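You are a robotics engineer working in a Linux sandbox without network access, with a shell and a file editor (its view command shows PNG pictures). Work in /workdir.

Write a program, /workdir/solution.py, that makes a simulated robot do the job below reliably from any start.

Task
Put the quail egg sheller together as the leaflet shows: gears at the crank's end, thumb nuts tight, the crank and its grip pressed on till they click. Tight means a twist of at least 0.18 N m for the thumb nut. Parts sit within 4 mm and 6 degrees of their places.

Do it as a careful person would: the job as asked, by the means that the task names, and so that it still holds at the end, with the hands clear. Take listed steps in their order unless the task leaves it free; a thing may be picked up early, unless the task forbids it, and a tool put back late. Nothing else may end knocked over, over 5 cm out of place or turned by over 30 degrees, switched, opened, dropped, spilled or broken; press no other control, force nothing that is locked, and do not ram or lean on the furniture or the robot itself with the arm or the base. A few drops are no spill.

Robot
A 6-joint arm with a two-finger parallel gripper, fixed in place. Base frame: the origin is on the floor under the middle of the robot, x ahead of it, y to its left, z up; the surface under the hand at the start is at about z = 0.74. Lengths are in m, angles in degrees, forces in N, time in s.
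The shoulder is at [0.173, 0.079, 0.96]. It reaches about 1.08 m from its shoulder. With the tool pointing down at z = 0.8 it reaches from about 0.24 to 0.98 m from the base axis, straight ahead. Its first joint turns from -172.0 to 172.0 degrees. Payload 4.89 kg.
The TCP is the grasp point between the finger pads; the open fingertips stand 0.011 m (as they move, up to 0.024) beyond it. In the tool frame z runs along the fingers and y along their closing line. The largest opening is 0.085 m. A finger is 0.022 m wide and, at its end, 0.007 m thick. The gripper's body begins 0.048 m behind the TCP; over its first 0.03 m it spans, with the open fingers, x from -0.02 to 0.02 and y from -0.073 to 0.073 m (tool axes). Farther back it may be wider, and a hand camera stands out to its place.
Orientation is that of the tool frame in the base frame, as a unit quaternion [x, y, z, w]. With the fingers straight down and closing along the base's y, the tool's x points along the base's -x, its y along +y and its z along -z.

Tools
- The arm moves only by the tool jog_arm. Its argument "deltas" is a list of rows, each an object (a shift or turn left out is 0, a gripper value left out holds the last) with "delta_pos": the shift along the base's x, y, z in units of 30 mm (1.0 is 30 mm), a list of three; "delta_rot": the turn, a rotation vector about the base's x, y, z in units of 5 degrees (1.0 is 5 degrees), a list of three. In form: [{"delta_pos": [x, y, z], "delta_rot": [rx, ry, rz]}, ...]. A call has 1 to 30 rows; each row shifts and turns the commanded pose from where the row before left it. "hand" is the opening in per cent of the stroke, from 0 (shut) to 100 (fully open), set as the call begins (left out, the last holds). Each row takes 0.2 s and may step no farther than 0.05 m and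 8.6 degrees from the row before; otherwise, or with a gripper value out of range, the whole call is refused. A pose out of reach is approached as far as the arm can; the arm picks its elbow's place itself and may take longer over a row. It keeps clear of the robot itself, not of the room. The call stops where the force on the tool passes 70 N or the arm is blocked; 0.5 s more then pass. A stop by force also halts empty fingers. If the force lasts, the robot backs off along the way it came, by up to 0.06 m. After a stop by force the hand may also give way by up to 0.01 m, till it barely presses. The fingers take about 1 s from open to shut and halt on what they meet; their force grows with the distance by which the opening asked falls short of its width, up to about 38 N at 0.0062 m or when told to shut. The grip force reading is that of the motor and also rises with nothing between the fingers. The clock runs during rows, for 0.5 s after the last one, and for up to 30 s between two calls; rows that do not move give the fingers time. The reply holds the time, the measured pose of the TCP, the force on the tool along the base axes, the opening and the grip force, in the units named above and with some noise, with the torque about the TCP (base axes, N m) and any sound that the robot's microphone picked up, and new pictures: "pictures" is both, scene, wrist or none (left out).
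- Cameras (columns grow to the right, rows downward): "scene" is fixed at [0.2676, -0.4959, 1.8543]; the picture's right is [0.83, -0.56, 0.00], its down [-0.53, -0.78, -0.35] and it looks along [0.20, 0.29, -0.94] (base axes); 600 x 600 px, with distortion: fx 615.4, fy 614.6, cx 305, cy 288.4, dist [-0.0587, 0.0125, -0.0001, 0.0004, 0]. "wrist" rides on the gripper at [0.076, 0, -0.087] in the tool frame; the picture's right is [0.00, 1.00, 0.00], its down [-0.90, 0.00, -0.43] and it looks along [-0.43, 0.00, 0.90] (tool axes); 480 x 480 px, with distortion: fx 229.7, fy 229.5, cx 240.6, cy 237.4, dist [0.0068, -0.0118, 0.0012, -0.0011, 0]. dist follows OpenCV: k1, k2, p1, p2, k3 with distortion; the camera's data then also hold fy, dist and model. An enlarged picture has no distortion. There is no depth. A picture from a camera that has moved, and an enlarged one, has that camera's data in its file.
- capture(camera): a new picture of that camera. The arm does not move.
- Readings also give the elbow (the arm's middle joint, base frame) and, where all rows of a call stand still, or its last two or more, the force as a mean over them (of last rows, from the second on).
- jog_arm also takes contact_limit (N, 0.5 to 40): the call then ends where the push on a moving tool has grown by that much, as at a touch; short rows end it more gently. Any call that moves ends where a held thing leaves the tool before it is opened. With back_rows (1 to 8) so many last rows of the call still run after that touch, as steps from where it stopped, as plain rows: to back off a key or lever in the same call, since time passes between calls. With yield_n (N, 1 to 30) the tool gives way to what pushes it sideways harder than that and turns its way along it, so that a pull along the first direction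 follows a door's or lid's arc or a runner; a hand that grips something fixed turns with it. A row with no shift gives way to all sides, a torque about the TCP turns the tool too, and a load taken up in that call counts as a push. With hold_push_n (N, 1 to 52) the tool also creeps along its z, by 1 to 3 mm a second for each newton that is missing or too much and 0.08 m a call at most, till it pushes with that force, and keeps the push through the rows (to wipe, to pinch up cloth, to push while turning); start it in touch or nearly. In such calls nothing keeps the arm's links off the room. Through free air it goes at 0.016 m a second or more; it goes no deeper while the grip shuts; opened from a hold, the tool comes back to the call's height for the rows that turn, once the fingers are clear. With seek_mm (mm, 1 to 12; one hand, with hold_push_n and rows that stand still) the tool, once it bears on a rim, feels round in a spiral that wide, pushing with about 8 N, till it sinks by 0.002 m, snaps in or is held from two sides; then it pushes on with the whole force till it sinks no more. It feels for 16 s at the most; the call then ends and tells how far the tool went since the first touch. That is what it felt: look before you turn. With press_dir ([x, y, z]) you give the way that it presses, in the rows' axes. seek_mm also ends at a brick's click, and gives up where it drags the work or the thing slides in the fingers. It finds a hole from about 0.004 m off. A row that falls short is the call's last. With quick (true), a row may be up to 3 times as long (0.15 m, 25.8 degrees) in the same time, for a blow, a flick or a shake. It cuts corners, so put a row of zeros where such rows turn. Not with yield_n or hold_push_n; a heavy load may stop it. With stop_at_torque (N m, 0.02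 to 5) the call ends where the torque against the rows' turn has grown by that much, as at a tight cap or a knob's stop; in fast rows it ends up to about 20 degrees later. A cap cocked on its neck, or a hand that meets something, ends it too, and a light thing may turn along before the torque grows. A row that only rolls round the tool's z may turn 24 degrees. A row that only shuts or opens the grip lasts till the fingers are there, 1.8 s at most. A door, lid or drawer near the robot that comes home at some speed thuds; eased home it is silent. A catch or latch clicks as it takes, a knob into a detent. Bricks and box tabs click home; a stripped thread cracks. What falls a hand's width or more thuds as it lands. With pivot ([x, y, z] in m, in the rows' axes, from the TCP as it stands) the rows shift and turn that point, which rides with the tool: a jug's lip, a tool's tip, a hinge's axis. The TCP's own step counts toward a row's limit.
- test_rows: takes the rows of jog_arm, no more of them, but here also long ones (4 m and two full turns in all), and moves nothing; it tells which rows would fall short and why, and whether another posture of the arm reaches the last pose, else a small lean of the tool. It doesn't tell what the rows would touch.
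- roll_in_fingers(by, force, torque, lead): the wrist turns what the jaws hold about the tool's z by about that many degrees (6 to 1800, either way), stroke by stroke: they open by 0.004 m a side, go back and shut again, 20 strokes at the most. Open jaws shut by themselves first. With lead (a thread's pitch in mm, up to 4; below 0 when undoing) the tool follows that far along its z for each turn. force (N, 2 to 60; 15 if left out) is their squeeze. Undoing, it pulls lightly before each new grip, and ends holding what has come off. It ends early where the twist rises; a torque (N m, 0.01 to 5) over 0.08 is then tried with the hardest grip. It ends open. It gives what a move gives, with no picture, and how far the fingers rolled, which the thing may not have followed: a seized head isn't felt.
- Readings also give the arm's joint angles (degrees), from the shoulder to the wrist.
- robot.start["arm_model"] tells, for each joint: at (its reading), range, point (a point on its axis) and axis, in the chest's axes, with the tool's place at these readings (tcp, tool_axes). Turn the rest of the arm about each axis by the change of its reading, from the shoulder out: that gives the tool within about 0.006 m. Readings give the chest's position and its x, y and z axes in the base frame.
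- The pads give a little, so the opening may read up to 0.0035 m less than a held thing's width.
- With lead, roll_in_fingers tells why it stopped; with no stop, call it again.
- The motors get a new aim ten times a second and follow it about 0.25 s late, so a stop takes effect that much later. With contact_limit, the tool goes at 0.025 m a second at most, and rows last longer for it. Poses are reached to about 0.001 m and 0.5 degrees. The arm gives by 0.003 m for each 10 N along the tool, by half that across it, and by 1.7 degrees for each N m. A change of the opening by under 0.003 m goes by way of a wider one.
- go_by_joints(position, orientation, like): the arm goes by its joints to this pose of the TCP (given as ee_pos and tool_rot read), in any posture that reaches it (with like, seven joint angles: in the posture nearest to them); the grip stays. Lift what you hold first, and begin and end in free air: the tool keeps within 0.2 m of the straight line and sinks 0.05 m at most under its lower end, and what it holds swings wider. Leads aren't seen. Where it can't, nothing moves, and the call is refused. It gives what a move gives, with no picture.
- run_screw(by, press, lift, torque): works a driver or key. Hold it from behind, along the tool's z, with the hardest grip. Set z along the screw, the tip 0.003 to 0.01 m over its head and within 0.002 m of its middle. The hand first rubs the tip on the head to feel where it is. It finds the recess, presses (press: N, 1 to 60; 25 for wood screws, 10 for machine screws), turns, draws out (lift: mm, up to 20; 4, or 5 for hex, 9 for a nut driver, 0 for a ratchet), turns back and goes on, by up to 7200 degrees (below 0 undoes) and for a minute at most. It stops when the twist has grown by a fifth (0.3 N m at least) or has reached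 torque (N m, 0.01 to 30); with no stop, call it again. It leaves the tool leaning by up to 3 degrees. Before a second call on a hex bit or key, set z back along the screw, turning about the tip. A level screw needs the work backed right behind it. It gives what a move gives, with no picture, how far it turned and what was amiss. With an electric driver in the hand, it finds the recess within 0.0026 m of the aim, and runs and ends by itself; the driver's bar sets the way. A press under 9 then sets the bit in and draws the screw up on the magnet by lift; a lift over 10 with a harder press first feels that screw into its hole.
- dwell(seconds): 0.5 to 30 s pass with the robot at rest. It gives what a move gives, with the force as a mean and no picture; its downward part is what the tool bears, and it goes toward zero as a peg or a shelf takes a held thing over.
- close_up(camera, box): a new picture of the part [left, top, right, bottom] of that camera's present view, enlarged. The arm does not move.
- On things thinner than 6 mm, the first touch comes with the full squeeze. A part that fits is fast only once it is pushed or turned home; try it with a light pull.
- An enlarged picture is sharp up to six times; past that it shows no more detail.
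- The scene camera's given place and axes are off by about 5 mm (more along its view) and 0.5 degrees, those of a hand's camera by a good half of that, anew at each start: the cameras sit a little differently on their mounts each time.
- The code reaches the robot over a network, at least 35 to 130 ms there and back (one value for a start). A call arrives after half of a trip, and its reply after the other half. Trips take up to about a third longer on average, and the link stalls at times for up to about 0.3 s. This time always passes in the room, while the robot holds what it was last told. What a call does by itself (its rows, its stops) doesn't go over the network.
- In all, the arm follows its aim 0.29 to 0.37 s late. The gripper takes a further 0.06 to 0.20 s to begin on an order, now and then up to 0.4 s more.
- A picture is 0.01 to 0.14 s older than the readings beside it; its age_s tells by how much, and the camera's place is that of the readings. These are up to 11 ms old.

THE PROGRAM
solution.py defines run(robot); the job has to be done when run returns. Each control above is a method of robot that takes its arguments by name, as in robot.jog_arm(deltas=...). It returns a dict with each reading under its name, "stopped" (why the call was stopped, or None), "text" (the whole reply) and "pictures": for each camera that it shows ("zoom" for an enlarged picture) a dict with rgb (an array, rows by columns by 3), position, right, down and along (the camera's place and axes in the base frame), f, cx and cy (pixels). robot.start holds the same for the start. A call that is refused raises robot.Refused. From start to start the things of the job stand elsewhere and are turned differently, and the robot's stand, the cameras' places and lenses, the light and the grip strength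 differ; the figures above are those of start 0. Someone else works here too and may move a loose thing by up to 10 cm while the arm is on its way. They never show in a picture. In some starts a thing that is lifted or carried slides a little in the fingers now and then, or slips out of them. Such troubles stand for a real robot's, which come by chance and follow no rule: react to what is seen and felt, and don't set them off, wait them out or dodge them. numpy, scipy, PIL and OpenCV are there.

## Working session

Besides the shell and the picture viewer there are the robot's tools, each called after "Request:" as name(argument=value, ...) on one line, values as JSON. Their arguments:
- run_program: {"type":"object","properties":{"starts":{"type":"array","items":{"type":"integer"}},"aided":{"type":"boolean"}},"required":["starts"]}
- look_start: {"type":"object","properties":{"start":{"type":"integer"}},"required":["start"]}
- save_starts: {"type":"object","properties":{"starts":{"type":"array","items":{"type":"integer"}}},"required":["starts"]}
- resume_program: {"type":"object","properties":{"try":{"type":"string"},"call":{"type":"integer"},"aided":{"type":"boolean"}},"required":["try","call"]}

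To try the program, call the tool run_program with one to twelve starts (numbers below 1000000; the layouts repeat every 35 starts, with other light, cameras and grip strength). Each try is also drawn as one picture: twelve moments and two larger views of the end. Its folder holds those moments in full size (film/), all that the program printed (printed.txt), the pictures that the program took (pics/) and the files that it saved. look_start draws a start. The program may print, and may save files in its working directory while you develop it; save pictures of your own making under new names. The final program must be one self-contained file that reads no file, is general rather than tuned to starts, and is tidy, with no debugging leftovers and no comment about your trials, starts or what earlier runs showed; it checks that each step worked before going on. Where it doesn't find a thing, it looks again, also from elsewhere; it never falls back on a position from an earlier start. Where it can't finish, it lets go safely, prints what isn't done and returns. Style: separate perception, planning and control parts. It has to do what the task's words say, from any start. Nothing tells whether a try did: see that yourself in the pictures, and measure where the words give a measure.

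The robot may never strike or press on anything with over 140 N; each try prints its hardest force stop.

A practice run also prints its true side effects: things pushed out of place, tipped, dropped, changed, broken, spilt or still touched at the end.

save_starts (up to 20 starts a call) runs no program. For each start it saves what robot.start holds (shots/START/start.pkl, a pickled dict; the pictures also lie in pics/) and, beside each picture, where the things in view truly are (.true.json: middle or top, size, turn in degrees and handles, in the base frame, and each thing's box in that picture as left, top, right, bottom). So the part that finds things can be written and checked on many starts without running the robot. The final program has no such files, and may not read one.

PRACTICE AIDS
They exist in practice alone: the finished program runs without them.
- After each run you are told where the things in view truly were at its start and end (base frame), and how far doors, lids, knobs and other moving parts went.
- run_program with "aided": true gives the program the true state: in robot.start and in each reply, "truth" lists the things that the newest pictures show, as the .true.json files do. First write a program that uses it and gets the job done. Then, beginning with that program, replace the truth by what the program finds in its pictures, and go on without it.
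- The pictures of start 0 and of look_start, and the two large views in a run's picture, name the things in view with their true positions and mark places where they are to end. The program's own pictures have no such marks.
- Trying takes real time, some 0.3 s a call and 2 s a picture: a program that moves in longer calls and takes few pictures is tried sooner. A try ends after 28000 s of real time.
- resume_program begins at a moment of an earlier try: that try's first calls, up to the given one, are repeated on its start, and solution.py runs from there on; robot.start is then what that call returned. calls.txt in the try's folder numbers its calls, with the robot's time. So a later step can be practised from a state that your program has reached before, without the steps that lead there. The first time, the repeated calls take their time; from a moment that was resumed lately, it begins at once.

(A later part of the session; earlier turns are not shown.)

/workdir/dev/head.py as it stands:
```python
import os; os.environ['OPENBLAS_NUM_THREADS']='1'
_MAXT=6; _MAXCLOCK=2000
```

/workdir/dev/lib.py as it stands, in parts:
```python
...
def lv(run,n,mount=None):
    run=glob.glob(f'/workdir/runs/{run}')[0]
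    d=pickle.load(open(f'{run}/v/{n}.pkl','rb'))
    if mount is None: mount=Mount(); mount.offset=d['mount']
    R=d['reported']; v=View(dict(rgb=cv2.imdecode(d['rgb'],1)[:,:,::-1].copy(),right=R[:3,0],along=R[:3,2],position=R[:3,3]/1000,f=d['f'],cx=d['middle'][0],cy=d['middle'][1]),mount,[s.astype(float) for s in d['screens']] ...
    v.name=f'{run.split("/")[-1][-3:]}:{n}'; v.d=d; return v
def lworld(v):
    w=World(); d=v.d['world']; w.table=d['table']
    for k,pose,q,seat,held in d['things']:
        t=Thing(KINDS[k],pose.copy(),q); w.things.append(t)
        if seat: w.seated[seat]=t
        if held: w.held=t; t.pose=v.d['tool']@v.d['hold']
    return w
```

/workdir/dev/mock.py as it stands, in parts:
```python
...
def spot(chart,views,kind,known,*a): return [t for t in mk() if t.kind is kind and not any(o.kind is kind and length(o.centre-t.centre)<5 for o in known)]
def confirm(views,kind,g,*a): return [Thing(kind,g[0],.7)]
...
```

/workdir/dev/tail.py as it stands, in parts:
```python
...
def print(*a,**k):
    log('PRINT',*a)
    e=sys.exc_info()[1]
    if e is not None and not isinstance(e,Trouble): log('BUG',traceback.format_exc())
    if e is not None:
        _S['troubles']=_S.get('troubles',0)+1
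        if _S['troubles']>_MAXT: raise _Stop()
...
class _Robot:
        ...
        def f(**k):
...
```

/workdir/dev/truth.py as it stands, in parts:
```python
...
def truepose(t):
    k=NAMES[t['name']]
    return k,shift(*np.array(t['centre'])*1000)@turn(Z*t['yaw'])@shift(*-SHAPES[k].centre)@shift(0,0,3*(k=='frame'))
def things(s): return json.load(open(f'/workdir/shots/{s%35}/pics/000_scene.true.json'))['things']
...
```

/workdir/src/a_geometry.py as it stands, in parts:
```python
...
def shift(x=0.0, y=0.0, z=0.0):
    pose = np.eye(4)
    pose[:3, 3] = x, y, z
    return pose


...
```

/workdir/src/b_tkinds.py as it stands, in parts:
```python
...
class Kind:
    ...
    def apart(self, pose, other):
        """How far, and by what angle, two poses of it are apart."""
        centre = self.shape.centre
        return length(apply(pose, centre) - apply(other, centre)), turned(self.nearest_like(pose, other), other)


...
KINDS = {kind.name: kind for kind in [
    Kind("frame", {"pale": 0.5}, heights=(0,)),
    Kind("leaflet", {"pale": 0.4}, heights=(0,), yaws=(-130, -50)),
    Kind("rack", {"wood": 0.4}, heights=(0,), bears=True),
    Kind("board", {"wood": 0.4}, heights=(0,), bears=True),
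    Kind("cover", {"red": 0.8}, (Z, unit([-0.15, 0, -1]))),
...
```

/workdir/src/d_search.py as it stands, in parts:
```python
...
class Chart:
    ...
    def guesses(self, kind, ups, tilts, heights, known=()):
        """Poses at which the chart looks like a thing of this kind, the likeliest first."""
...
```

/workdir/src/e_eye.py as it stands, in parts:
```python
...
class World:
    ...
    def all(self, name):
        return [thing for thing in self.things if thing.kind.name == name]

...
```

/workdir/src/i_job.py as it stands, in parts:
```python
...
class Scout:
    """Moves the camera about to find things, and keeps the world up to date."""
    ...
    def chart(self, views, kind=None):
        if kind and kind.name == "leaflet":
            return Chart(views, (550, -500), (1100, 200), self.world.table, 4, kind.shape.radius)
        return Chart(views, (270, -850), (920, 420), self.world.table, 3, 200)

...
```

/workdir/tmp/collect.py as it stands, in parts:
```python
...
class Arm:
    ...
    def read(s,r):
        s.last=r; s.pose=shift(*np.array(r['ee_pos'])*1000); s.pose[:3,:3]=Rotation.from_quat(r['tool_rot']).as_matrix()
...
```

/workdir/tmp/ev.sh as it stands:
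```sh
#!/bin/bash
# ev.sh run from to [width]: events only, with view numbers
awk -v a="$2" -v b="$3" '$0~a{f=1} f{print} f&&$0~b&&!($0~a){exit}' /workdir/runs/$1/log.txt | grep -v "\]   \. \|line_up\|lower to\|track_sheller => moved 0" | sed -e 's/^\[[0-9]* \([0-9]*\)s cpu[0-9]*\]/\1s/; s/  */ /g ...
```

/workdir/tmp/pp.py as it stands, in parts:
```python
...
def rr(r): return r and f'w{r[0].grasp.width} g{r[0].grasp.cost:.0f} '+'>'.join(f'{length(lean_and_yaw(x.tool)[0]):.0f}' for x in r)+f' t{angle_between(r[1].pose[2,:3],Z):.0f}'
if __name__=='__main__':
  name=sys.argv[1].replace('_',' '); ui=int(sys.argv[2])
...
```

```bash
cd /workdir && grep -l crack runs/*/log.txt; for s in 5 6 9 14 18; do awk '/JOB DONE/{f=1} f' runs/016_start$s/log.txt | grep "jog_ [23] \|CURVE" | python -c "
import sys,re
o=[];out=[];y0=None
for l in sys.stdin:
    if 'CURVE' in l:
        y=re.search(r'yaw (\S+)',l)
        if y and y0 is None: y0=float(y[1])
        out.append(f'{max(o):.2f}'+(f'({y0-float(y[1]):.0f})' if y else '')); o=[]
    else:
        m=re.search(r'T \[(.*?)\] gap (\S+)',l); o.append(float(m[1].split(',')[2]))
print($s,' '.join(out))
"; done; tmp/ev.sh 016_start8 "calibrate" "dev stop" 170 | head -40
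```

```text
5 -0.01(0) -0.01 0.08(-1) 0.14 0.12(-1) 0.21 0.11(0) 0.21 0.15(0) 0.27 0.38(1) 0.31 0.23(4) 0.27 0.27(5) 0.40 0.34(6) 0.21 0.28(7) 0.14 0.19(7) 0.14 0.05(7) 0.01 0.19(7) 0.28
6 -0.03(0) 0.00 0.00(0) -0.03 0.02(0) 0.07 0.01(0) 0.13 0.11(0) 0.19 0.27(2) 0.25 0.25(4) 0.19 0.30(6) 0.41 0.28(9) 0.34 0.36(16) 0.58 0.38(23) 0.27 0.42(24) 0.43 0.28(24) 0.25
9 0.12(0) 0.17 0.24(0) 0.21 0.26(1) 0.20 0.24(2) 0.25 0.24(2) 0.15 0.24(5) 0.21 0.28(8) 0.34 0.37(11) 0.22 0.35(13) 0.19 0.23(14) 0.17 0.23(14) 0.20 0.06(14) 0.08 0.09(14) 0.30
14 0.06(0) 0.16 0.24(1) 0.18 0.29(1) 0.16 0.12(1) 0.26 0.09(1) 0.17 0.17(2) 0.09 0.10(2) 0.06 0.06(1) 0.00 -0.01(1) 0.33 0.30(4) 0.34 0.49(11) 0.38 0.42(17) 0.49 0.45(19) 0.45
18 0.14(0) 0.22 0.23(1) 0.11 0.12(1) 0.25 0.27(2) 0.13 0.17(2) 0.09 0.17(3) 0.26 0.14(3) 0.18 0.06(3) 0.11 0.06(3) 0.10 0.06(3) -0.02 0.12(3) 0.23 0.20(6) 0.15 0.11(6) 0.10
v 34s calibrate True frame q0.59 c[683.6 -74. 800.] yaw 15.0 up[0. 0. 57.3] true-est [0.4 0. -3.] tilt 0 yaw 15.0 table 740.0 mount [0.2 -0.8 1.7] r[-0.1 -0. 0.]
v 34s take_stock frame 0.59 [684 -74 800]; leaflet 0.64 [961 -140 872]; rack 0.25 [567 175 758]; board 0.56 [707 -365 755]; cover 0.78 [792 -365 763]; pane 0.44 [728 110 
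v 34s do ======== catcher
v16 72s study True catcher q0.84 c[544.9 -483.2 765.7] yaw 170.2 up[-19.6 -3.4 53.7] true-est [1.1 0.2 -0.7] tilt 20 yaw 70.0
v16 72s to_seat width 55 gcost 0.0 [536.3 -483.4 789.1] lean[0.3 -20.3] yaw -39 open 73 rise 0 cost 1.4 -> [576. -102.8 797.6] lean[0. 0.] yaw 15 open 67 rise 0 cost 1.5
v20 94s look_at_held catcher q0.77 change [0.2 0.3 -0.2] r[0.3 0.1 0.] true-est [0.5 -0.2 -0.9] tilt 1 yaw 123.0
v20 101s lower True catcher calls 2 off [0.3 -0.1 0.9]
v23 112s sits True catcher q0.87 off [0.1 0.3 0.3] r[-0. -0.1 -0.] true-est [0.3 -0.2 -0.2] tilt 0 yaw 123.0
v23 112s do ======== pan
v26 120s study True pan q0.68 c[737.5 174.8 758.8] yaw 89.6 up[0. -0. 57.3] true-est [1.5 -0.8 0.2] tilt 0 yaw -90.0
v26 120s to_seat None
v26 120s to_free_place None
v29 128s study True spiral q0.64 c[675.1 175.3 771.1] yaw -90.4 up[-0.2 -0.3 57.3] true-est [0.9 -0.3 -0.1] tilt 0 yaw -90.0
v29 128s to_free_place width 19 gcost 0.0 [670.2 170.2 789.6] lean[0.1 -14.7] yaw 90 open 37 rise 0 cost 1.8 -> [465.7 182.5 786.5] lean[0. 0.] yaw -30 open 31 rise 0 cos
v30 142s put_down [465.7 182.5 786.5] lean[0. 0.] yaw -30 open 31 rise 0 cost 19.1
v31 147s look_at_held spiral q0.67 change [0.8 0.1 -0.2] r[-0. 0.3 0.] true-est [1.1 -0.5 -0.9] tilt 15 yaw 150.0
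v31 176s lower True spiral calls 13 off [-2.1 0.2 -8.]
v34 187s study True pan q0.70 c[738.3 174.3 758.6] yaw 89.7 up[0. -0. 57.3] true-est [0.7 -0.3 0.4] tilt 0 yaw -90.0
v34 187s to_seat None
v34 187s to_free_place None
v34 187s PRINT pan: there is no way to take hold of it
v53 230s take_stock frame 0.61 [683 -74 800]; leaflet 0.64 [961 -140 872]; rack 0.25 [567 175 758]; board 0.56 [707 -365 755]; cover 0.78 [792 -365 763]; pane 0.44 [728 1
v56 244s study True pan q0.67 c[738.6 174.8 758.8] yaw 89.1 up[0. 0. 57.3] true-est [0.4 -0.8 0.2] tilt 0 yaw -90.0
v56 244s to_seat None
v56 244s to_free_place None
v56 244s PRINT pan: there is no way to take hold of it
v75 286s take_stock frame 0.63 [683 -74 800]; leaflet 0.64 [961 -140 872]; rack 0.25 [567 175 758]; board 0.56 [707 -365 755]; cover 0.78 [792 -365 763]; pane 0.44 [728 1
v78 299s study True pan q0.65 c[738.7 174.9 758.7] yaw 89.1 up[0. 0. 57.3] true-est [0.3 -0.9 0.3] tilt 0 yaw -90.0
v78 299s to_seat None
v78 299s to_free_place None
v78 299s PRINT pan: there is no way to take hold of it
v97 342s take_stock frame 0.61 [683 -74 800]; leaflet 0.64 [961 -140 872]; rack 0.25 [567 175 758]; board 0.56 [707 -365 755]; cover 0.78 [792 -365 763]; pane 0.44 [728 1
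v100 356s study True pan q0.69 c[738.2 174.5 758.8] yaw -90.4 up[-0. -0. 57.3] true-est [0.8 -0.5 0.2] tilt 0 yaw -90.0
v100 356s to_seat None
v100 356s to_free_place None
v100 356s PRINT pan: there is no way to take hold of it
v119 400s take_stock frame 0.61 [683 -74 800]; leaflet 0.64 [961 -140 872]; rack 0.25 [567 175 758]; board 0.56 [707 -365 755]; cover 0.78 [792 -365 763]; pane 0.44 [728 
v122 416s study True pan q0.65 c[738.1 174.5 758.7] yaw 89.6 up[0. 0. 57.3] true-est [0.9 -0.5 0.3] tilt 0 yaw -90.0
v122 416s to_seat None
v122 416s to_free_place None
```

```bash
cd /workdir && grep take_stock runs/016_start8/log.txt | head -1 | cut -c1-900; grep take_stock runs/016_start15/log.txt | head -1 | cut -c1-900; for d in runs/01[456]_*; do echo -n "${d##*start}:$(grep -m1 take_stock $d/log.txt | grep -o '\(rack\|board\|leaflet\) [0-9.]*' | cut -d' ' -f2 | tr '\n' ' ') "; done; echo; tmp/ev.sh 016_start15 "first roller" "second roller: " 150 | head -50; cat tmp/show.py; cat dev/lib.py | head -40; ls dev tmp
```

```text
[23 34s cpu38] take_stock => frame 0.59 [684 -74 800]; leaflet 0.64 [ 961 -140  872]; rack 0.25 [567 175 758]; board 0.56 [ 707 -365  755]; cover 0.78 [ 792 -365  763]; pane 0.44 [728 110 832]; pane 0.28 [727 233 836]; roller 0.66 [620 176 770]; roller 0.65 [570 176 771]; spiral 0.69 [675 175 772]; pan 0.70 [737 173 758]; catcher 0.61 [ 545 -483  766]; stopper 0.76 [ 716 -560  754]; hopper 0.89 [ 648 -258  772]; shaft 0.68 [ 708 -463  810]; crank 0.69 [ 572 -381  763]; nut 0.84 [ 559 -223  749]; nut 0.76 [ 648 -322  759]; grip 0.68 [ 513 -395  755]
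[23 34s cpu35] take_stock => frame 0.60 [ 635 -274  800]; leaflet 0.64 [ 874 -340  873]; rack 0.36 [576  20 759]; board 0.66 [ 597 -575  756]; cover 0.80 [ 684 -575  763]; pane 0.76 [703  20 791]; roller 0.64 [532  21 772]; roller 0.30 [425  52 751]; spiral 0.63 [586  21 772]; pan 0.71 [649  20 758]; catcher 0.77 [ 489 -727  759]; stopper 0.76 [ 574 -570  764]; hopper 0.85 [ 453 -364  761]; shaft 0.66 [ 600 -673  809]; crank 0.75 [ 518 -591  764]; nut 0.85 [ 429 -478  749]; nut 0.81 [ 462 -531  759]; grip 0.70 [ 421 -630  754]
0:0.57 0.57 0.61  1:0.63 0.51 0.65  12:0.63 0.60 0.66  13:0.60 0.46 0.50  16:0.63 0.52 0.65  17:0.58 0.47 0.53  2:0.51 0.51 0.58  20:0.54 0.53 0.58  21:0.50 0.54  25:0.62 0.51 0.59  27:0.66 0.52 0.69  34:0.62 0.51 0.53  0:0.58 0.58 0.61  1:0.63 0.51 0.67  16:0.61 0.52 0.67  17:0.57 0.48 0.52  2:0.50 0.49 0.59  20:0.52 0.53 0.57  21:0.50 0.55  23:0.62 0.54 0.67  25:0.60 0.51 0.57  3:0.63 0.40 0.54  34:0.61 0.51 0.53  7:0.59 0.55 0.64  10:0.65 0.52 0.67  11:0.60 0.45 0.57  12:0.61 0.60 0.68  13:0.62 0.45 0.50  14:0.59 0.46 0.47  15:0.64 0.36 0.66  18:0.60 0.58 0.66  4:0.63 0.56 0.67  5:0.58 0.54 0.64  6:0.65 0.58 0.68  8:0.64 0.25 0.56  9:0.65 0.55 0.68  
v 198s do ======== first roller
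v50 206s examine 20 roller q0.36 c[425.2 52.1 751.1] yaw -84.8 up[-0.1 8.1 56.7] true-est [-0.2 -0.1 -0.1] tilt 0 yaw -85.0
v53 213s examine 130 roller q0.32 c[424.9 51.9 750.3] yaw -84.8 up[-0.3 23.9 52.1] true-est [0.1 0.1 0.7] tilt 0 yaw -85.0
v56 222s examine 20 roller q0.37 c[424.8 52.1 751.2] yaw -84.8 up[-0.2 42. 38.9] true-est [0.2 -0.1 -0.2] tilt 0 yaw -85.0
v56 222s study False roller q0.32 c[424.9 51.9 750.3] yaw -84.8 up[-0.3 23.9 52.1] true-est [0.1 0.1 0.7] tilt 0 yaw -85.0
v69 249s take_stock frame 0.61 [634 -274 800]; leaflet 0.64 [874 -340 873]; rack 0.36 [576 20 759]; board 0.66 [597 -575 756]; cover 0.80 [684 -575 76
v72 264s examine 20 roller q0.37 c[424.9 52.1 751.2] yaw -84.8 up[-0.1 1.9 57.3] true-est [0.1 -0.1 -0.2] tilt 0 yaw -85.0
v75 271s examine 130 roller q0.31 c[425. 51.8 750.5] yaw -84.7 up[-0.3 -10.7 56.3] true-est [0. 0.2 0.5] tilt 0 yaw -85.0
v78 280s examine 20 roller q0.37 c[424.9 52.1 750.8] yaw -84.8 up[0. 18.3 54.3] true-est [0.1 -0.1 0.2] tilt 0 yaw -85.0
v78 280s study False roller q0.31 c[425. 51.8 750.5] yaw -84.7 up[-0.3 -10.7 56.3] true-est [0. 0.2 0.5] tilt 0 yaw -85.0
v91 306s take_stock frame 0.60 [634 -274 800]; leaflet 0.64 [874 -340 873]; rack 0.36 [576 20 759]; board 0.66 [597 -575 756]; cover 0.80 [684 -575 76
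v94 319s examine 20 roller q0.35 c[424.8 52. 751.7] yaw -84.8 up[-0.2 4.2 57.1] true-est [0.2 -0. -0.7] tilt 0 yaw -85.0
v97 326s examine 130 roller q0.35 c[424.8 52. 751.2] yaw -84.8 up[-0.1 -5.6 57.] true-est [0.2 0. -0.2] tilt 0 yaw -85.0
v100 334s examine 20 roller q0.38 c[424.9 52.1 750.6] yaw -84.8 up[-0.1 16.5 54.9] true-est [0.1 -0.1 0.4] tilt 0 yaw -85.0
v100 334s study False roller q0.35 c[424.8 52. 751.2] yaw -84.8 up[-0.1 -5.6 57.] true-est [0.2 0. -0.2] tilt 0 yaw -85.0
v113 360s take_stock frame 0.60 [634 -274 800]; leaflet 0.64 [874 -340 873]; rack 0.36 [576 20 759]; board 0.66 [597 -575 756]; cover 0.80 [684 -575 7
v116 372s examine 20 roller q0.22 c[530.9 21.4 756.4] yaw -90.3 up[1.2 -2.5 57.2] true-est [2.1 -0.4 14.6] tilt 0 yaw -90.0
v119 379s examine 130 roller q0.32 c[424.7 51.9 750.1] yaw -84.7 up[-0.2 -1.1 57.3] true-est [0.3 0.1 0.9] tilt 0 yaw -85.0
v122 388s examine 20 roller q0.35 c[424.9 52.1 750.9] yaw -84.8 up[0. 0.4 57.3] true-est [0.1 -0.1 0.1] tilt 0 yaw -85.0
v122 388s study False roller q0.32 c[424.7 51.9 750.1] yaw -84.7 up[-0.2 -1.1 57.3] true-est [0.3 0.1 0.9] tilt 0 yaw -85.0
v122 388s PRINT first roller: the roller is not to be found
v131 410s study True roller q0.65 c[532.4 21.3 771.5] yaw -90.0 up[-0.2 -3.1 57.2] true-est [0.6 -0.3 -0.5] tilt 0 yaw -90.0
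v131 410s to_seat width 22 gcost 0.0 [533.5 21.2 790.5] lean[0.2 3.1] yaw -90 open 40 rise 0 cost 1.5 -> [651.3 -297.4 807.4] lean[0. 0.] yaw -79 open
v135 431s look_at_held roller q0.75 change [0.2 -0.1 0.1] r[0. 0. 0.1] true-est [0.4 -0.2 -0.8] tilt 3 yaw -79.0
v135 448s lower True roller calls 4 off [0.1 -0.1 0.2]
v138 458s sits True first roller q0.70 off [0.3 0.1 0.1] r[0. 0.1 0.2] true-est [0.3 0.3 -0.4] tilt 3 yaw -79.0
v138 458s do ======== second roller
v151 486s take_stock frame 0.59 [634 -274 800]; leaflet 0.64 [874 -340 873]; rack 0.36 [576 20 759]; board 0.66 [597 -575 756]; cover 0.80 [684 -575 7
v154 500s examine 20 roller q0.39 c[425. 52.2 751.3] yaw -84.8 up[0. -26. 51.] true-est [0. -0.2 -0.3] tilt 0 yaw -85.0
v157 507s examine 130 roller q0.29 c[425. 51.9 750.3] yaw -84.8 up[-0.3 -3.6 57.2] true-est [0. 0.1 0.7] tilt 0 yaw -85.0
v160 516s examine 20 roller q0.38 c[424.9 52. 750.8] yaw -84.8 up[-0. 16.1 55.] true-est [0.1 -0. 0.2] tilt 0 yaw -85.0
v160 516s study False roller q0.29 c[425. 51.9 750.3] yaw -84.8 up[-0.3 -3.6 57.2] true-est [0. 0.1 0.7] tilt 0 yaw -85.0
v173 541s take_stock frame 0.60 [634 -274 800]; leaflet 0.64 [874 -340 873]; rack 0.36 [576 20 759]; board 0.66 [597 -575 756]; cover 0.80 [684 -575 7
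v176 555s examine 20 roller q0.35 c[425. 52.1 751.] yaw -84.8 up[-0.1 1.3 57.3] true-est [0. -0.1 0.] tilt 0 yaw -85.0
v179 562s examine 130 roller q0.34 c[424.9 51.8 750.7] yaw -84.8 up[-0.1 -4. 57.2] true-est [0.1 0.2 0.3] tilt 0 yaw -85.0
v182 570s examine 20 roller q0.37 c[424.8 52. 751.3] yaw -84.8 up[-0. -15.9 55.1] true-est [0.2 0. -0.3] tilt 0 yaw -85.0
v182 570s study False roller q0.34 c[424.9 51.8 750.7] yaw -84.8 up[-0.1 -4. 57.2] true-est [0.1 0.2 0.3] tilt 0 yaw -85.0
v195 597s take_stock frame 0.61 [634 -274 800]; leaflet 0.64 [874 -340 873]; rack 0.36 [576 20 759]; board 0.66 [597 -575 756]; cover 0.80 [684 -575 7
v198 610s examine 20 roller q0.37 c[425. 51.9 750.7] yaw -84.8 up[-0.1 -3.6 57.2] true-est [-0. 0.1 0.3] tilt 0 yaw -85.0
v201 617s examine 130 roller q0.33 c[424.8 51.9 750.7] yaw -84.8 up[-0.2 -3.8 57.2] true-est [0.2 0.1 0.3] tilt 0 yaw -85.0
v204 625s examine 20 roller q0.39 c[425. 52. 751.5] yaw -84.8 up[-0.1 34.4 45.8] true-est [-0. -0. -0.5] tilt 0 yaw -85.0
v204 625s study False roller q0.33 c[424.8 51.9 750.7] yaw -84.8 up[-0.2 -3.8 57.2] true-est [0.2 0.1 0.3] tilt 0 yaw -85.0
v204 625s PRINT second roller: the roller is not to be found
# usage: show.py run n n n [-o overlay]
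exec(open('/workdir/dev/lib.py').read())
ims=[]; over='-o' in sys.argv; sc=1.0; run=None
for a in sys.argv[1:]:
    if a=='-o': continue
    if a.startswith('s='): sc=float(a[2:]); continue
    if '_' in a: run=a; continue
    for n in (range(int(a.split('-')[0]),int(a.split('-')[1])+1) if '-' in a else [a]):
        v=lv(run,n); ims.append(draw(v,[(t.kind.shape,t.pose) for t in lworld(v).things if v.contains(v.project(t.points[:50])).any()] if over and v.d['world'] else [],sc))
sheet(ims,1930)
import glob,pickle,sys,os,json,time
for _f in sorted(glob.glob('/workdir/src/*.py')): exec(compile(open(_f).read(),_f,'exec'))
np.set_printoptions(precision=2,suppress=True,linewidth=160)
def loadv(f,mount,screens=()):
    v=View(list(pickle.load(open(f,'rb'))['pictures'].values())[0],mount,screens); v.name=os.path.basename(f)[:-4]; return v
def draw(v,items,scale=1.0,crop=None,count=500):
    im=np.ascontiguousarray(v.rgb[:,:,::-1].astype(np.uint8)); o=np.zeros(2); s=scale
    if crop is not None:
        P=v.project(apply(items[0][1],items[0][0].corners)); c=(P.min(0)+P.max(0))/2; h=(P.max(0)-P.min(0)).max()*0.6+4; o=c-h; s=crop/(2*h); size=(crop,crop)
    else: size=(int(im.shape[1]*s),int(im.shape[0]*s))
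    im=cv2.warpAffine(im,np.array([[s,0,-o[0]*s],[0,s,-o[1]*s]]),size,flags=cv2.INTER_CUBIC)
    for k,(sh,T) in enumerate(items):
        for p in (v.project(apply(T,outline(v,sh,T,(),count)[0]))-o)*s:
            x,y=int(round(p[0])),int(round(p[1]))
            if 0<=x<size[0] and 0<=y<size[1]: im[y,x]=(0,255,0)
    im=np.ascontiguousarray(im[::-1,::-1]); cv2.putText(im,getattr(v,'name',''),(3,14),0,0.45,(0,255,255),1)
    return im
def sheet(ims,W=1900,out='/workdir/tmp/m.png'):
    x=y=h=mx=0; C=np.zeros((6000,W,3),np.uint8)
    for im in ims:
        if x+im.shape[1]>W: x=0;y+=h+2;h=0
        C[y:y+im.shape[0],x:x+im.shape[1]]=im; x+=im.shape[1]+2; h=max(h,im.shape[0]); mx=max(mx,x)
    cv2.imwrite(out,C[:y+h,:mx])
def pp(T): return f'{T[:3,3]} yaw {heading(T[:3,0]):.2f} z{T[:3,2]*57.3}'
def fitdims(build,params,free,groups,stages=(1,.5,.3,.3),crease=32,verbose=True,zprior=None):
    """joint fit of shared dims and one pose per group. groups: list of [views,T,doubt6]"""
    params=dict(params); n=len(free); T0=[g[1].copy() for g in groups]
    for sp in stages:
        tri=np.concatenate(build(**params)); sh=Shape(tri,crease=crease)
        dtri=[(np.concatenate(build(**{**params,k:params[k]+0.01}))-tri)/0.01 for k in free]
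        E=np.concatenate([tri[:,[0,1]],tri[:,[1,2]],tri[:,[2,0]]]); dE=[np.concatenate([d[:,[0,1]],d[:,[1,2]],d[:,[2,0]]]) for d in dtri]
        TR=[traces_of(g[0],sh,g[1],(),sp,400) for g in groups]
        for t in sum(TR,[]):
            d=E[:,1]-E[:,0]; s=np.clip(np.einsum('pek,ek->pe',t.points[:,None]-E[:,0],d)/np.maximum((d*d).sum(1),1e-9),0,1)
            e=length(E[:,0]+s[...,None]*d-t.points[:,None]).argmin(1); s=s[np.arange(len(e)),e][:,None]
            t.D=np.array([q[e,0]*(1-s)+q[e,1]*s for q in dE]).reshape(len(free),len(e),3)
        for it in range(10):
            N=n+6*len(groups); H=np.eye(N)*1e-1; gr=np.zeros(N); W=[]
            for k,(g,traces) in enumerate(zip(groups,TR)):
                idx=np.r_[0:n,n+6*k:n+6*k+6]; T=g[1]
dev:
ba.py
base0.py
ed.py
head.py
lib.py
mock.py
mz.py
ortho.py
tail.py
truth.py
x0.py
x_torque.py

tmp:
a.txt
acc.py
cal.py
collect.py
dims.py
ev.sh
ex.py
fr.py
fr2.py
h1.txt
h2.txt
hold.py
lag.py
leaf.png
lf.py
m.png
m1.png
m2.png
mont.py
o2
p2.py
parts.py
pl.py
pl1.txt
pl2.txt
pp.py
pr.sh
seg.sh
show.py
st.py
sv.py
t.py
t2.py
```

```bash
cd /workdir && python tmp/show.py s=0.8 016_start15 48-50 016_start8 4-7 | tail -3; sed -n '40,200p' dev/lib.py | grep -n "def " ; sed -n '/^def lv/,$p' dev/lib.py; cat src/c_view.py | sed -n 1,125p
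```

```text
13:def loadset(s,mount=None,only=None):
20:def lv(run,n,mount=None):
26:def lworld(v):
def lv(run,n,mount=None):
    run=glob.glob(f'/workdir/runs/{run}')[0]
    d=pickle.load(open(f'{run}/v/{n}.pkl','rb'))
    if mount is None: mount=Mount(); mount.offset=d['mount']
    R=d['reported']; v=View(dict(rgb=cv2.imdecode(d['rgb'],1)[:,:,::-1].copy(),right=R[:3,0],along=R[:3,2],position=R[:3,3]/1000,f=d['f'],cx=d['middle'][0],cy=d['middle'][1]),mount,[s.astype(float) for s in d['screens']])
    v.name=f'{run.split("/")[-1][-3:]}:{n}'; v.d=d; return v
def lworld(v):
    w=World(); d=v.d['world']; w.table=d['table']
    for k,pose,q,seat,held in d['things']:
        t=Thing(KINDS[k],pose.copy(),q); w.things.append(t)
        if seat: w.seated[seat]=t
        if held: w.held=t; t.pose=v.d['tool']@v.d['hold']
    return w


# ==================================================================================================
# Perception: pictures, and fitting shapes to their edges
# ==================================================================================================

class Mount:
    """How the hand camera truly sits against the pose that it reports."""

    def __init__(self):
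        self.offset = np.eye(4)


class Camera:
    """A camera without distortion, and the screens (meshes) known to stand before it."""

    def __init__(self, reported, f, middle, size, mount, screens):
        self.reported, self.mount, self.screens = reported, mount, list(screens)
        self.f, self.middle, self.size = f, np.array(middle), np.array(size)

    @property
    def pose(self):
        return self.reported @ self.mount.offset

    def project(self, points):
        local = apply(inverse(self.pose), points)
        return local[..., :2] / np.maximum(local[..., 2:], 1.0) * self.f + self.middle

    def pixel_size(self, point):
        return max(apply(inverse(self.pose), point)[2], 20.0) / self.f

    def contains(self, pixels, margin=3):
        return np.all((pixels > margin) & (pixels < self.size - 1 - margin), axis=-1)

    def behind(self, points, triangles, slack=0.6):
        """Which of the points lie behind any of the triangles."""
        eye = self.pose[:3, 3]
        hidden = np.zeros(len(points), bool)
        if not len(points):
            return hidden
        pixels, outlines = self.project(points), self.project(triangles)
        near = np.all((outlines.max(1) > pixels.min(0)) & (outlines.min(1) < pixels.max(0)), axis=1)
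        if not near.any():
            return hidden
        spokes = np.moveaxis(triangles[near] - eye, 1, 0)
        walls = np.cross(spokes[[1, 2, 0]], spokes[[2, 0, 1]])
        volume = (spokes[0] * walls[0]).sum(1)
        facing = volume < -1e-3
        rays = points - eye
        rays = (rays * (1 - slack / length(rays))[:, None]).astype(np.float32)
        u, v, w = (walls[:, facing] / volume[facing, None]).astype(np.float32) @ rays.T
        return ((np.minimum(np.minimum(u, v), w) >= 0) & (u + v + w > 1)).any(0)

    def shows(self, points, screens=()):
        """Which of the points are in the picture with nothing known before them."""
        shown = self.contains(self.project(points))
        for triangles in [*self.screens, *screens]:
            shown[shown] = ~self.behind(points[shown], triangles)
        return shown


class View(Camera):
    """One picture with its camera."""

    def __init__(self, picture, mount, screens):
        self.rgb = np.asarray(picture["rgb"], np.uint8)
        super().__init__(from_axes(picture["right"], picture["along"], 1000 * np.array(picture["position"])),
                         picture["f"], (picture["cx"], picture["cy"]), self.rgb.shape[1::-1], mount, screens)
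        self.tones = np.sqrt(cv2.GaussianBlur(self.rgb.astype(np.float32), (0, 0), 0.8) + 12.0) * 22.0

    def unscreened(self):
        """A mask of the pixels that no screen covers."""
        mask = np.ones(self.rgb.shape[:2], np.uint8)
        for triangles in self.screens:
            for outline in np.clip(self.project(triangles), -9000, 9000).astype(np.int32):
                cv2.fillConvexPoly(mask, outline, 0)
        return cv2.erode(mask, np.ones((9, 9), np.uint8), borderValue=0).astype(np.float32)


def sample(image, pixels):
    """An image's values at an array of places (rows by columns by 2)."""
    pixels = np.asarray(pixels, np.float32)
    return cv2.remap(image, pixels[..., 0], pixels[..., 1], cv2.INTER_LINEAR,
                     borderMode=cv2.BORDER_REPLICATE)


def likeness(rgb, colours):
    """How well, from 0 to 1, each pixel has each of these COLOURS."""
    red, green, blue = np.moveaxis(rgb, -1, 0).astype(np.float32, order="C") + 6
    measures = np.log(red / green), np.log(blue / green), np.maximum(np.maximum(red, green), blue) / 261
    inside = {colour: np.min([np.minimum(measure - low, high - measure)
                              for measure, (low, high) in zip(measures, COLOURS[colour])], axis=0)
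              for colour in colours}
    return {colour: np.clip(0.5 + depth / 0.08, 0, 1) for colour, depth in inside.items()}


def outline(camera, shape, pose, screens, count):
    """About so many points on the edges that a shape shows to a camera, and their directions."""
    eye = apply(inverse(pose), camera.pose[:3, 3])
    facing = np.einsum("esk,ek->es", shape.edge_sides, eye - shape.edges[:, 0]) > 0
    edges = shape.edges[(facing[:, 0] != facing[:, 1]) | shape.sharp & facing.any(1) | shape.open]
    ends = np.cumsum(length(edges[:, 1] - edges[:, 0]))
    places = (np.arange(8 * count) + 0.5) / (8 * count) * ends[-1]
    which = np.searchsorted(ends, places)
    tangents = unit(edges[which, 1] - edges[which, 0])
    points = edges[which, 1] - tangents * (ends[which] - places)[:, None]
    kept = np.flatnonzero(camera.contains(camera.project(apply(pose, points))))
    kept = thinned(kept, 1.5 * count)
    kept = kept[camera.shows(apply(pose, points[kept]), [apply(pose, shape.triangles), *screens])]
    return points[kept], tangents[kept]


class Trace:
    """Points on a shape's edges in a view, each with the picture's strongest edges beside it."""

    def __init__(self, view, pose, points, tangents, spread):
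        self.view, self.points, self.tangents = view, points, tangents
        self.pixels = view.project(apply(pose, points))
        tangents = unit(view.project(apply(pose, points + 0.1 * tangents)) - self.pixels)
        self.normals = tangents[:, ::-1] * (1, -1)
        self.spread = np.clip(spread / view.pixel_size(apply(pose, points.mean(0))), 0.9, 25)
        reach = int(3 * self.spread) + 3
        steps = np.arange(-reach, reach + 1)
        line = self.pixels[:, None] + self.normals[:, None] * steps[:, None]
        before, on, after = (sample(view.tones, line + tangents[:, None] * side) for side in (-2, 0, 2))
```

View /workdir/tmp/m.png

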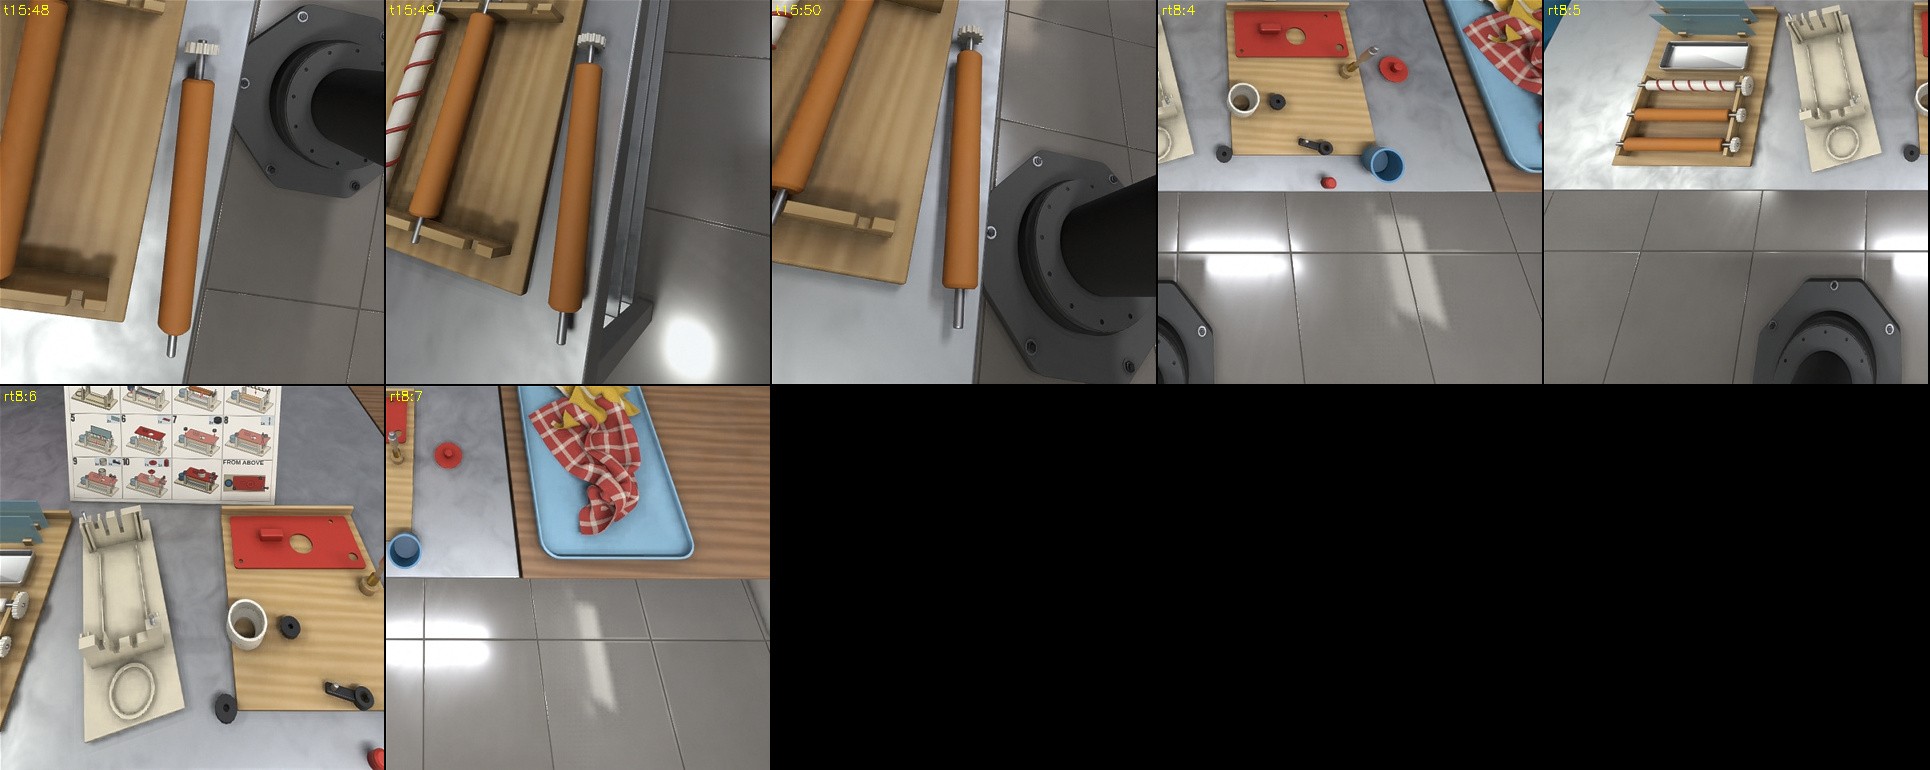

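```bash
cd /workdir && sed -n 125,215p src/c_view.py; cat dev/truth.py; ls runs/016_start8/v | wc -l; ls runs/014_start0/v | wc -l; ls runs/012_start22/v | wc -l; du -sh runs; df -h . | tail -1
```

```text
        before, on, after = (sample(view.tones, line + tangents[:, None] * side) for side in (-2, 0, 2))
        mean = (before + on + after) / 3
        across = length(mean[:, 2:] - mean[:, :-2]) / 2
        along = length(after - before)[:, 2:-2] / 4
        left, peak, right = across[:, :-2], across[:, 1:-1], across[:, 2:]
        is_peak = (peak > left) & (peak >= right) & (peak > 1.5 * along)
        offsets = steps[2:-2] + 0.5 * (right - left) / np.maximum(2 * peak - left - right, 1e-3)
        strengths = np.where(is_peak, peak ** 2 / (peak ** 2 + 5.0 ** 2), 0.0)
        best = np.argsort(-strengths, axis=1)[:, :5]
        self.offsets = np.take_along_axis(np.where(is_peak, offsets, 0.0), best, 1)
        self.strengths = np.take_along_axis(strengths, best, 1)

    def match(self, pose):
        """For each point, how many pixels off the picture's edge lies, and how sure that match is."""
        moved = ((self.view.project(apply(pose, self.points)) - self.pixels) * self.normals).sum(1)
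        gaps = self.offsets - moved[:, None]
        weights = self.strengths * np.exp(-0.5 * (gaps / self.spread) ** 2)
        return (weights ** 2 * gaps).sum(1) / ((weights ** 2).sum(1) + 1e-9), weights.max(1)

    def slopes(self, pose, centre):
        """How far each point's picture moves across its edge with the pose, and with the mount."""
        camera = self.view.pose
        world = apply(pose, self.points)
        local = apply(inverse(camera), world)
        outward = (self.normals * local[:, :2]).sum(1) / local[:, 2]
        by_local = np.column_stack([self.normals, -outward]) * (self.view.f / local[:, 2:])
        by_world = by_local @ camera[:3, :3].T
        return np.column_stack([by_world, np.radians(np.cross(world - centre, by_world)),
                                -by_local, -np.radians(np.cross(local, by_local))])


def traces_of(views, shape, pose, screens, spread, count):
    outlines = [(view, *outline(view, shape, pose, screens, count)) for view in views]
    return [Trace(view, pose, points, tangents, spread) for view, points, tangents in outlines
            if len(points) > 8]


@dataclass
class Doubt:
    """How far a pose may be off: shifts along and turns about the axes of a frame at the thing."""
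    shifts: tuple = (20, 20, 20)
    turns: tuple = (20, 20, 20)
    frame: np.ndarray = None


LEVEL = Doubt((20, 20, 0.1), (0.02, 0.02, 20))


def refine(views, shape, pose, screens=(), doubt=Doubt(), spreads=(2, 1, 0.5, 0.3), count=300, mount=None):
    """Moves a shape, and the camera's mount if given, till its edges lie on those in the pictures."""
    frame = shift(*apply(pose, shape.centre)) if doubt.frame is None else doubt.frame
    axes = np.kron(np.eye(4), frame[:3, :3])
    leeway = np.r_[doubt.shifts, doubt.turns, np.repeat([4, 0.5] if mount else [1e-4, 1e-4], 3)]
    stiffness = axes @ np.diag(leeway ** -2.0) @ axes.T
    centre, travelled = frame[:3, 3], np.zeros(12)
    for spread in spreads:
        traces = traces_of(views, shape, pose, screens, spread, count)
        for _ in range(12):
            normal, pull = stiffness.copy(), -stiffness @ travelled
            for trace in traces:
                gaps, weights = trace.match(pose)
                slopes = trace.slopes(pose, centre)
                weighted = slopes.T * weights * (100 / count / trace.spread ** 2)
                normal += weighted @ slopes
                pull += weighted @ gaps
            step = 1.3 * np.linalg.solve(normal, pull)
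            pose = shift(*step[:3]) @ turn(step[3:6], centre) @ pose
            centre, travelled = centre + step[:3], travelled + step
            if mount:
                mount.offset = mount.offset @ shift(*step[6:9]) @ turn(step[9:])
            if np.abs(step).max() < 0.03 * spread:
                break
    return pose


def support(views, shape, pose, screens=(), spread=0.5, count=300):
    """The share of a shape's visible edges, lengthwise and crosswise, that the pictures bear out."""
    traces = traces_of(views, shape, pose, screens, spread, count)
    if not traces:
        return 0.0
    weights = np.concatenate([trace.match(pose)[1] for trace in traces])
    tangents = np.concatenate([trace.tangents for trace in traces])
    lengthwise = np.abs(tangents[:, np.ptp(shape.corners, axis=0).argmax()]) > 0.7
    overall = weights.sum() / max(len(weights), count / 8)
    return np.sqrt(np.prod([(weights[way].sum() + 5 * overall) / (way.sum() + 5) for way in (lengthwise, ~lengthwise)]))
NAMES={'sheller frame':'frame','rubber roller':'roller','feed spiral':'spiral','shell pan':'pan','side pane':'pane','red sheller cover':'cover','white hopper':'hopper','hopper stopper':'stopper','blue egg catcher':'catcher','worm shaft':'shaft','thumb nut':'nut','crank':'crank','red crank grip':'grip'}
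def truepose(t):
    k=NAMES[t['name']]
    return k,shift(*np.array(t['centre'])*1000)@turn(Z*t['yaw'])@shift(*-SHAPES[k].centre)@shift(0,0,3*(k=='frame'))
def things(s): return json.load(open(f'/workdir/shots/{s%35}/pics/000_scene.true.json'))['things']
def mount_of(s):
    m=Mount(); m.offset=pickle.load(open('/workdir/data/mounts.pk','rb'))[s]; return m
166
147
13
2.8G	runs
/dev/vda        252G  4.5G   77G   6% /
```

```bash
cd /workdir && cat > tmp/rk.py <<'E'
import os; os.environ['OPENBLAS_NUM_THREADS']='1'
exec(open('dev/lib.py').read()); exec(open('dev/truth.py').read()); cv2.setNumThreads(1)
import re
np.set_printoptions(precision=0)
def load(run):
    log=open(f'runs/{run}/log.txt').read(); n=int(re.findall(r'view (\d+)',log[:log.index('take_stock =>')])[-1])
    v=lv(run,n+1); w=lworld(v); return [lv(run,i,v.mount) for i in range(2,9)],[lv(run,i,v.mount) for i in range(9,n+1)],w
def truth(s):
    th=things(s); T={'rack':truepose(th[5])[1]@shift(-4,-87,-10),'board':truepose(th[11])[1]@shift(-98,0,-10)}
    for t in T.values(): t[2,3]=740
    return T
if __name__=='__main__':
  for run in sys.argv[1:]:
    run=os.path.basename(run); s=int(run.split('start')[1]); views,near,w=load(run); T=truth(s); sc=Scout.__new__(Scout); sc.world=w
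    known=[w.frame]+w.all('leaflet'); ch=sc.chart(views); out=run
    for k in ('rack','board'):
        t0=time.time(); f=spot(ch,views,KINDS[k],known,1); tr=confirm(views,KINDS[k],[T[k]],known,w.table)
        g=ch.guesses(KINDS[k],1,(0,),(0,),known); i=next((i for i,p in enumerate(g) if np.less(KINDS[k].apart(p,T[k]),(8,4)).all()),None)
        out+=f' | {k} true {tr[0].quality:.2f} rank {i} '+' '.join(f'{t.quality:.2f}{np.array(t.kind.apart(t.pose,T[k])).astype(int)}' for t in f[:3]); known.append(tr[0])
    print(re.sub(' +',' ',out),flush=True)
E
(python tmp/rk.py runs/016_* > tmp/a.txt &  python tmp/rk.py runs/015_* runs/012_start{22,24,26,32} runs/014_start27 > tmp/b.txt; wait); cat tmp/a.txt tmp/b.txt
```

```text
016_start10 | rack true 0.51 rank 0 0.52[2 0] 0.25[ 87 175] 0.25[ 3 178] | board true 0.66 rank 0 0.67[0 0] 0.59[ 3 179] 0.45[ 49 179]
016_start11 | rack true 0.45 rank 0 0.45[2 0] 0.29[ 76 179] 0.27[ 50 179] | board true 0.66 rank 0 0.56[6 0] 0.46[ 1 179] 0.34[35 89]
016_start12 | rack true 0.60 rank 0 0.60[2 0] 0.36[ 3 179] 0.27[639 95] | board true 0.68 rank 0 0.68[0 0] 0.46[ 2 179] 0.31[36 90]
016_start13 | rack true 0.44 rank 0 0.45[1 0] 0.29[ 55 179] 0.23[598 172] | board true 0.62 rank 0 0.50[3 0] 0.40[ 48 179] 0.44[ 2 179]
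016_start14 | rack true 0.46 rank 0 0.46[1 0] 0.19[37 89] 0.26[105 179] | board true 0.57 rank 0 0.47[2 0] 0.64[ 3 179] 0.27[28 89]
016_start15 | rack true 0.52 rank None 0.36[27 0] 0.35[10 0] 0.29[ 50 179] | board true 0.67 rank 0 0.51[3 0] 0.48[ 3 179] 0.44[ 48 179]
016_start18 | rack true 0.58 rank 0 0.58[2 0] 0.35[28 0] 0.28[ 2 179] | board true 0.67 rank 0 0.66[4 0] 0.54[ 2 179] 0.26[31 89]
016_start4 | rack true 0.56 rank 0 0.56[2 0] 0.32[ 17 179] 0.15[628 104] | board true 0.68 rank 0 0.67[1 0] 0.46[ 1 179] 0.36[33 90]
016_start5 | rack true 0.55 rank 0 0.54[1 0] 0.40[30 0] 0.30[ 7 179] | board true 0.63 rank 0 0.63[5 0] 0.56[ 0 179] 0.49[ 47 179]
016_start6 | rack true 0.58 rank 0 0.58[3 0] 0.25[100 179] 0.34[ 2 179] | board true 0.67 rank 0 0.67[1 0] 0.45[ 2 179] 0.28[39 89]
016_start8 | rack true 0.58 rank 6 0.25[125 0] 0.30[127 179] 0.26[79 90] | board true 0.56 rank 1 0.56[0 0] 0.43[ 8 179] 0.22[19 7]
016_start9 | rack true 0.55 rank 2 0.55[2 0] 0.27[ 54 179] 0.27[ 84 179] | board true 0.68 rank 0 0.68[0 0] 0.48[ 49 179] 0.47[ 3 179]
015_start0 | rack true 0.57 rank 0 0.57[1 0] 0.41[30 0] 0.30[ 31 179] | board true 0.66 rank 0 0.62[5 0] 0.55[ 0 179] 0.51[ 48 179]
015_start1 | rack true 0.51 rank 0 0.51[2 0] 0.35[27 0] 0.26[ 43 179] | board true 0.66 rank 0 0.66[0 0] 0.48[ 4 179] 0.36[103 89]
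015_start16 | rack true 0.51 rank 0 0.52[1 0] 0.32[ 4 179] 0.18[ 56 176] | board true 0.66 rank 0 0.67[1 0] 0.48[ 3 179] 0.47[ 50 179]
015_start17 | rack true 0.47 rank 0 0.47[1 0] 0.37[24 0] 0.29[ 20 179] | board true 0.64 rank 0 0.53[6 0] 0.43[ 4 179] 0.26[36 86]
015_start2 | rack true 0.49 rank 0 0.49[2 0] 0.34[24 0] 0.24[ 3 179] | board true 0.58 rank 0 0.60[5 0] 0.41[ 4 179] 0.33[38 90]
015_start20 | rack true 0.52 rank 0 0.53[1 0] 0.32[ 5 179] 0.21[ 85 172] | board true 0.56 rank 0 0.57[2 0] 0.61[ 2 179] 0.43[ 50 179]
015_start21 | rack true 0.50 rank 0 0.50[2 0] 0.34[24 0] 0.33[ 2 179] | board true 0.54 rank 0 0.55[1 0] 0.53[ 45 179] 0.45[ 4 179]
015_start23 | rack true 0.53 rank 0 0.53[2 0] 0.33[23 0] 0.30[ 8 179] | board true 0.71 rank 0 0.67[5 0] 0.45[ 4 179] 0.30[33 89]
015_start25 | rack true 0.50 rank 0 0.51[0 0] 0.33[ 4 179] 0.25[ 86 176] | board true 0.57 rank 0 0.57[1 0] 0.44[ 3 179] 0.40[ 50 179]
015_start3 | rack true 0.52 rank 1 0.40[9 0] 0.24[ 50 179] 0.22[83 90] | board true 0.62 rank 0 0.53[6 0] 0.46[ 1 179] 0.26[36 89]
015_start34 | rack true 0.51 rank 0 0.51[1 0] 0.29[ 17 179] 0.24[ 61 179] | board true 0.62 rank 0 0.53[5 0] 0.46[ 4 179] 0.25[35 86]
015_start7 | rack true 0.55 rank 0 0.55[1 0] 0.28[ 55 179] 0.33[ 4 179] | board true 0.63 rank 0 0.64[1 0] 0.60[ 2 179] 0.47[ 50 179]Traceback (most recent call last):
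  File "/workdir/tmp/rk.py", line 14, in <module>
    run=os.path.basename(run); s=int(run.split('start')[1]); views,near,w=load(run); T=truth(s); sc=Scout.__new__(Scout); sc.world=w
                                                                          ~~~~^^^^^
  File "/workdir/tmp/rk.py", line 7, in load
    v=lv(run,n+1); w=lworld(v); return [lv(run,i,v.mount) for i in range(2,9)],[lv(run,i,v.mount) for i in range(9,n+1)],w
  File "<string>", line 61, in lv
FileNotFoundError: [Errno 2] No such file or directory: '/workdir/runs/012_start22/v/14.pkl'
```

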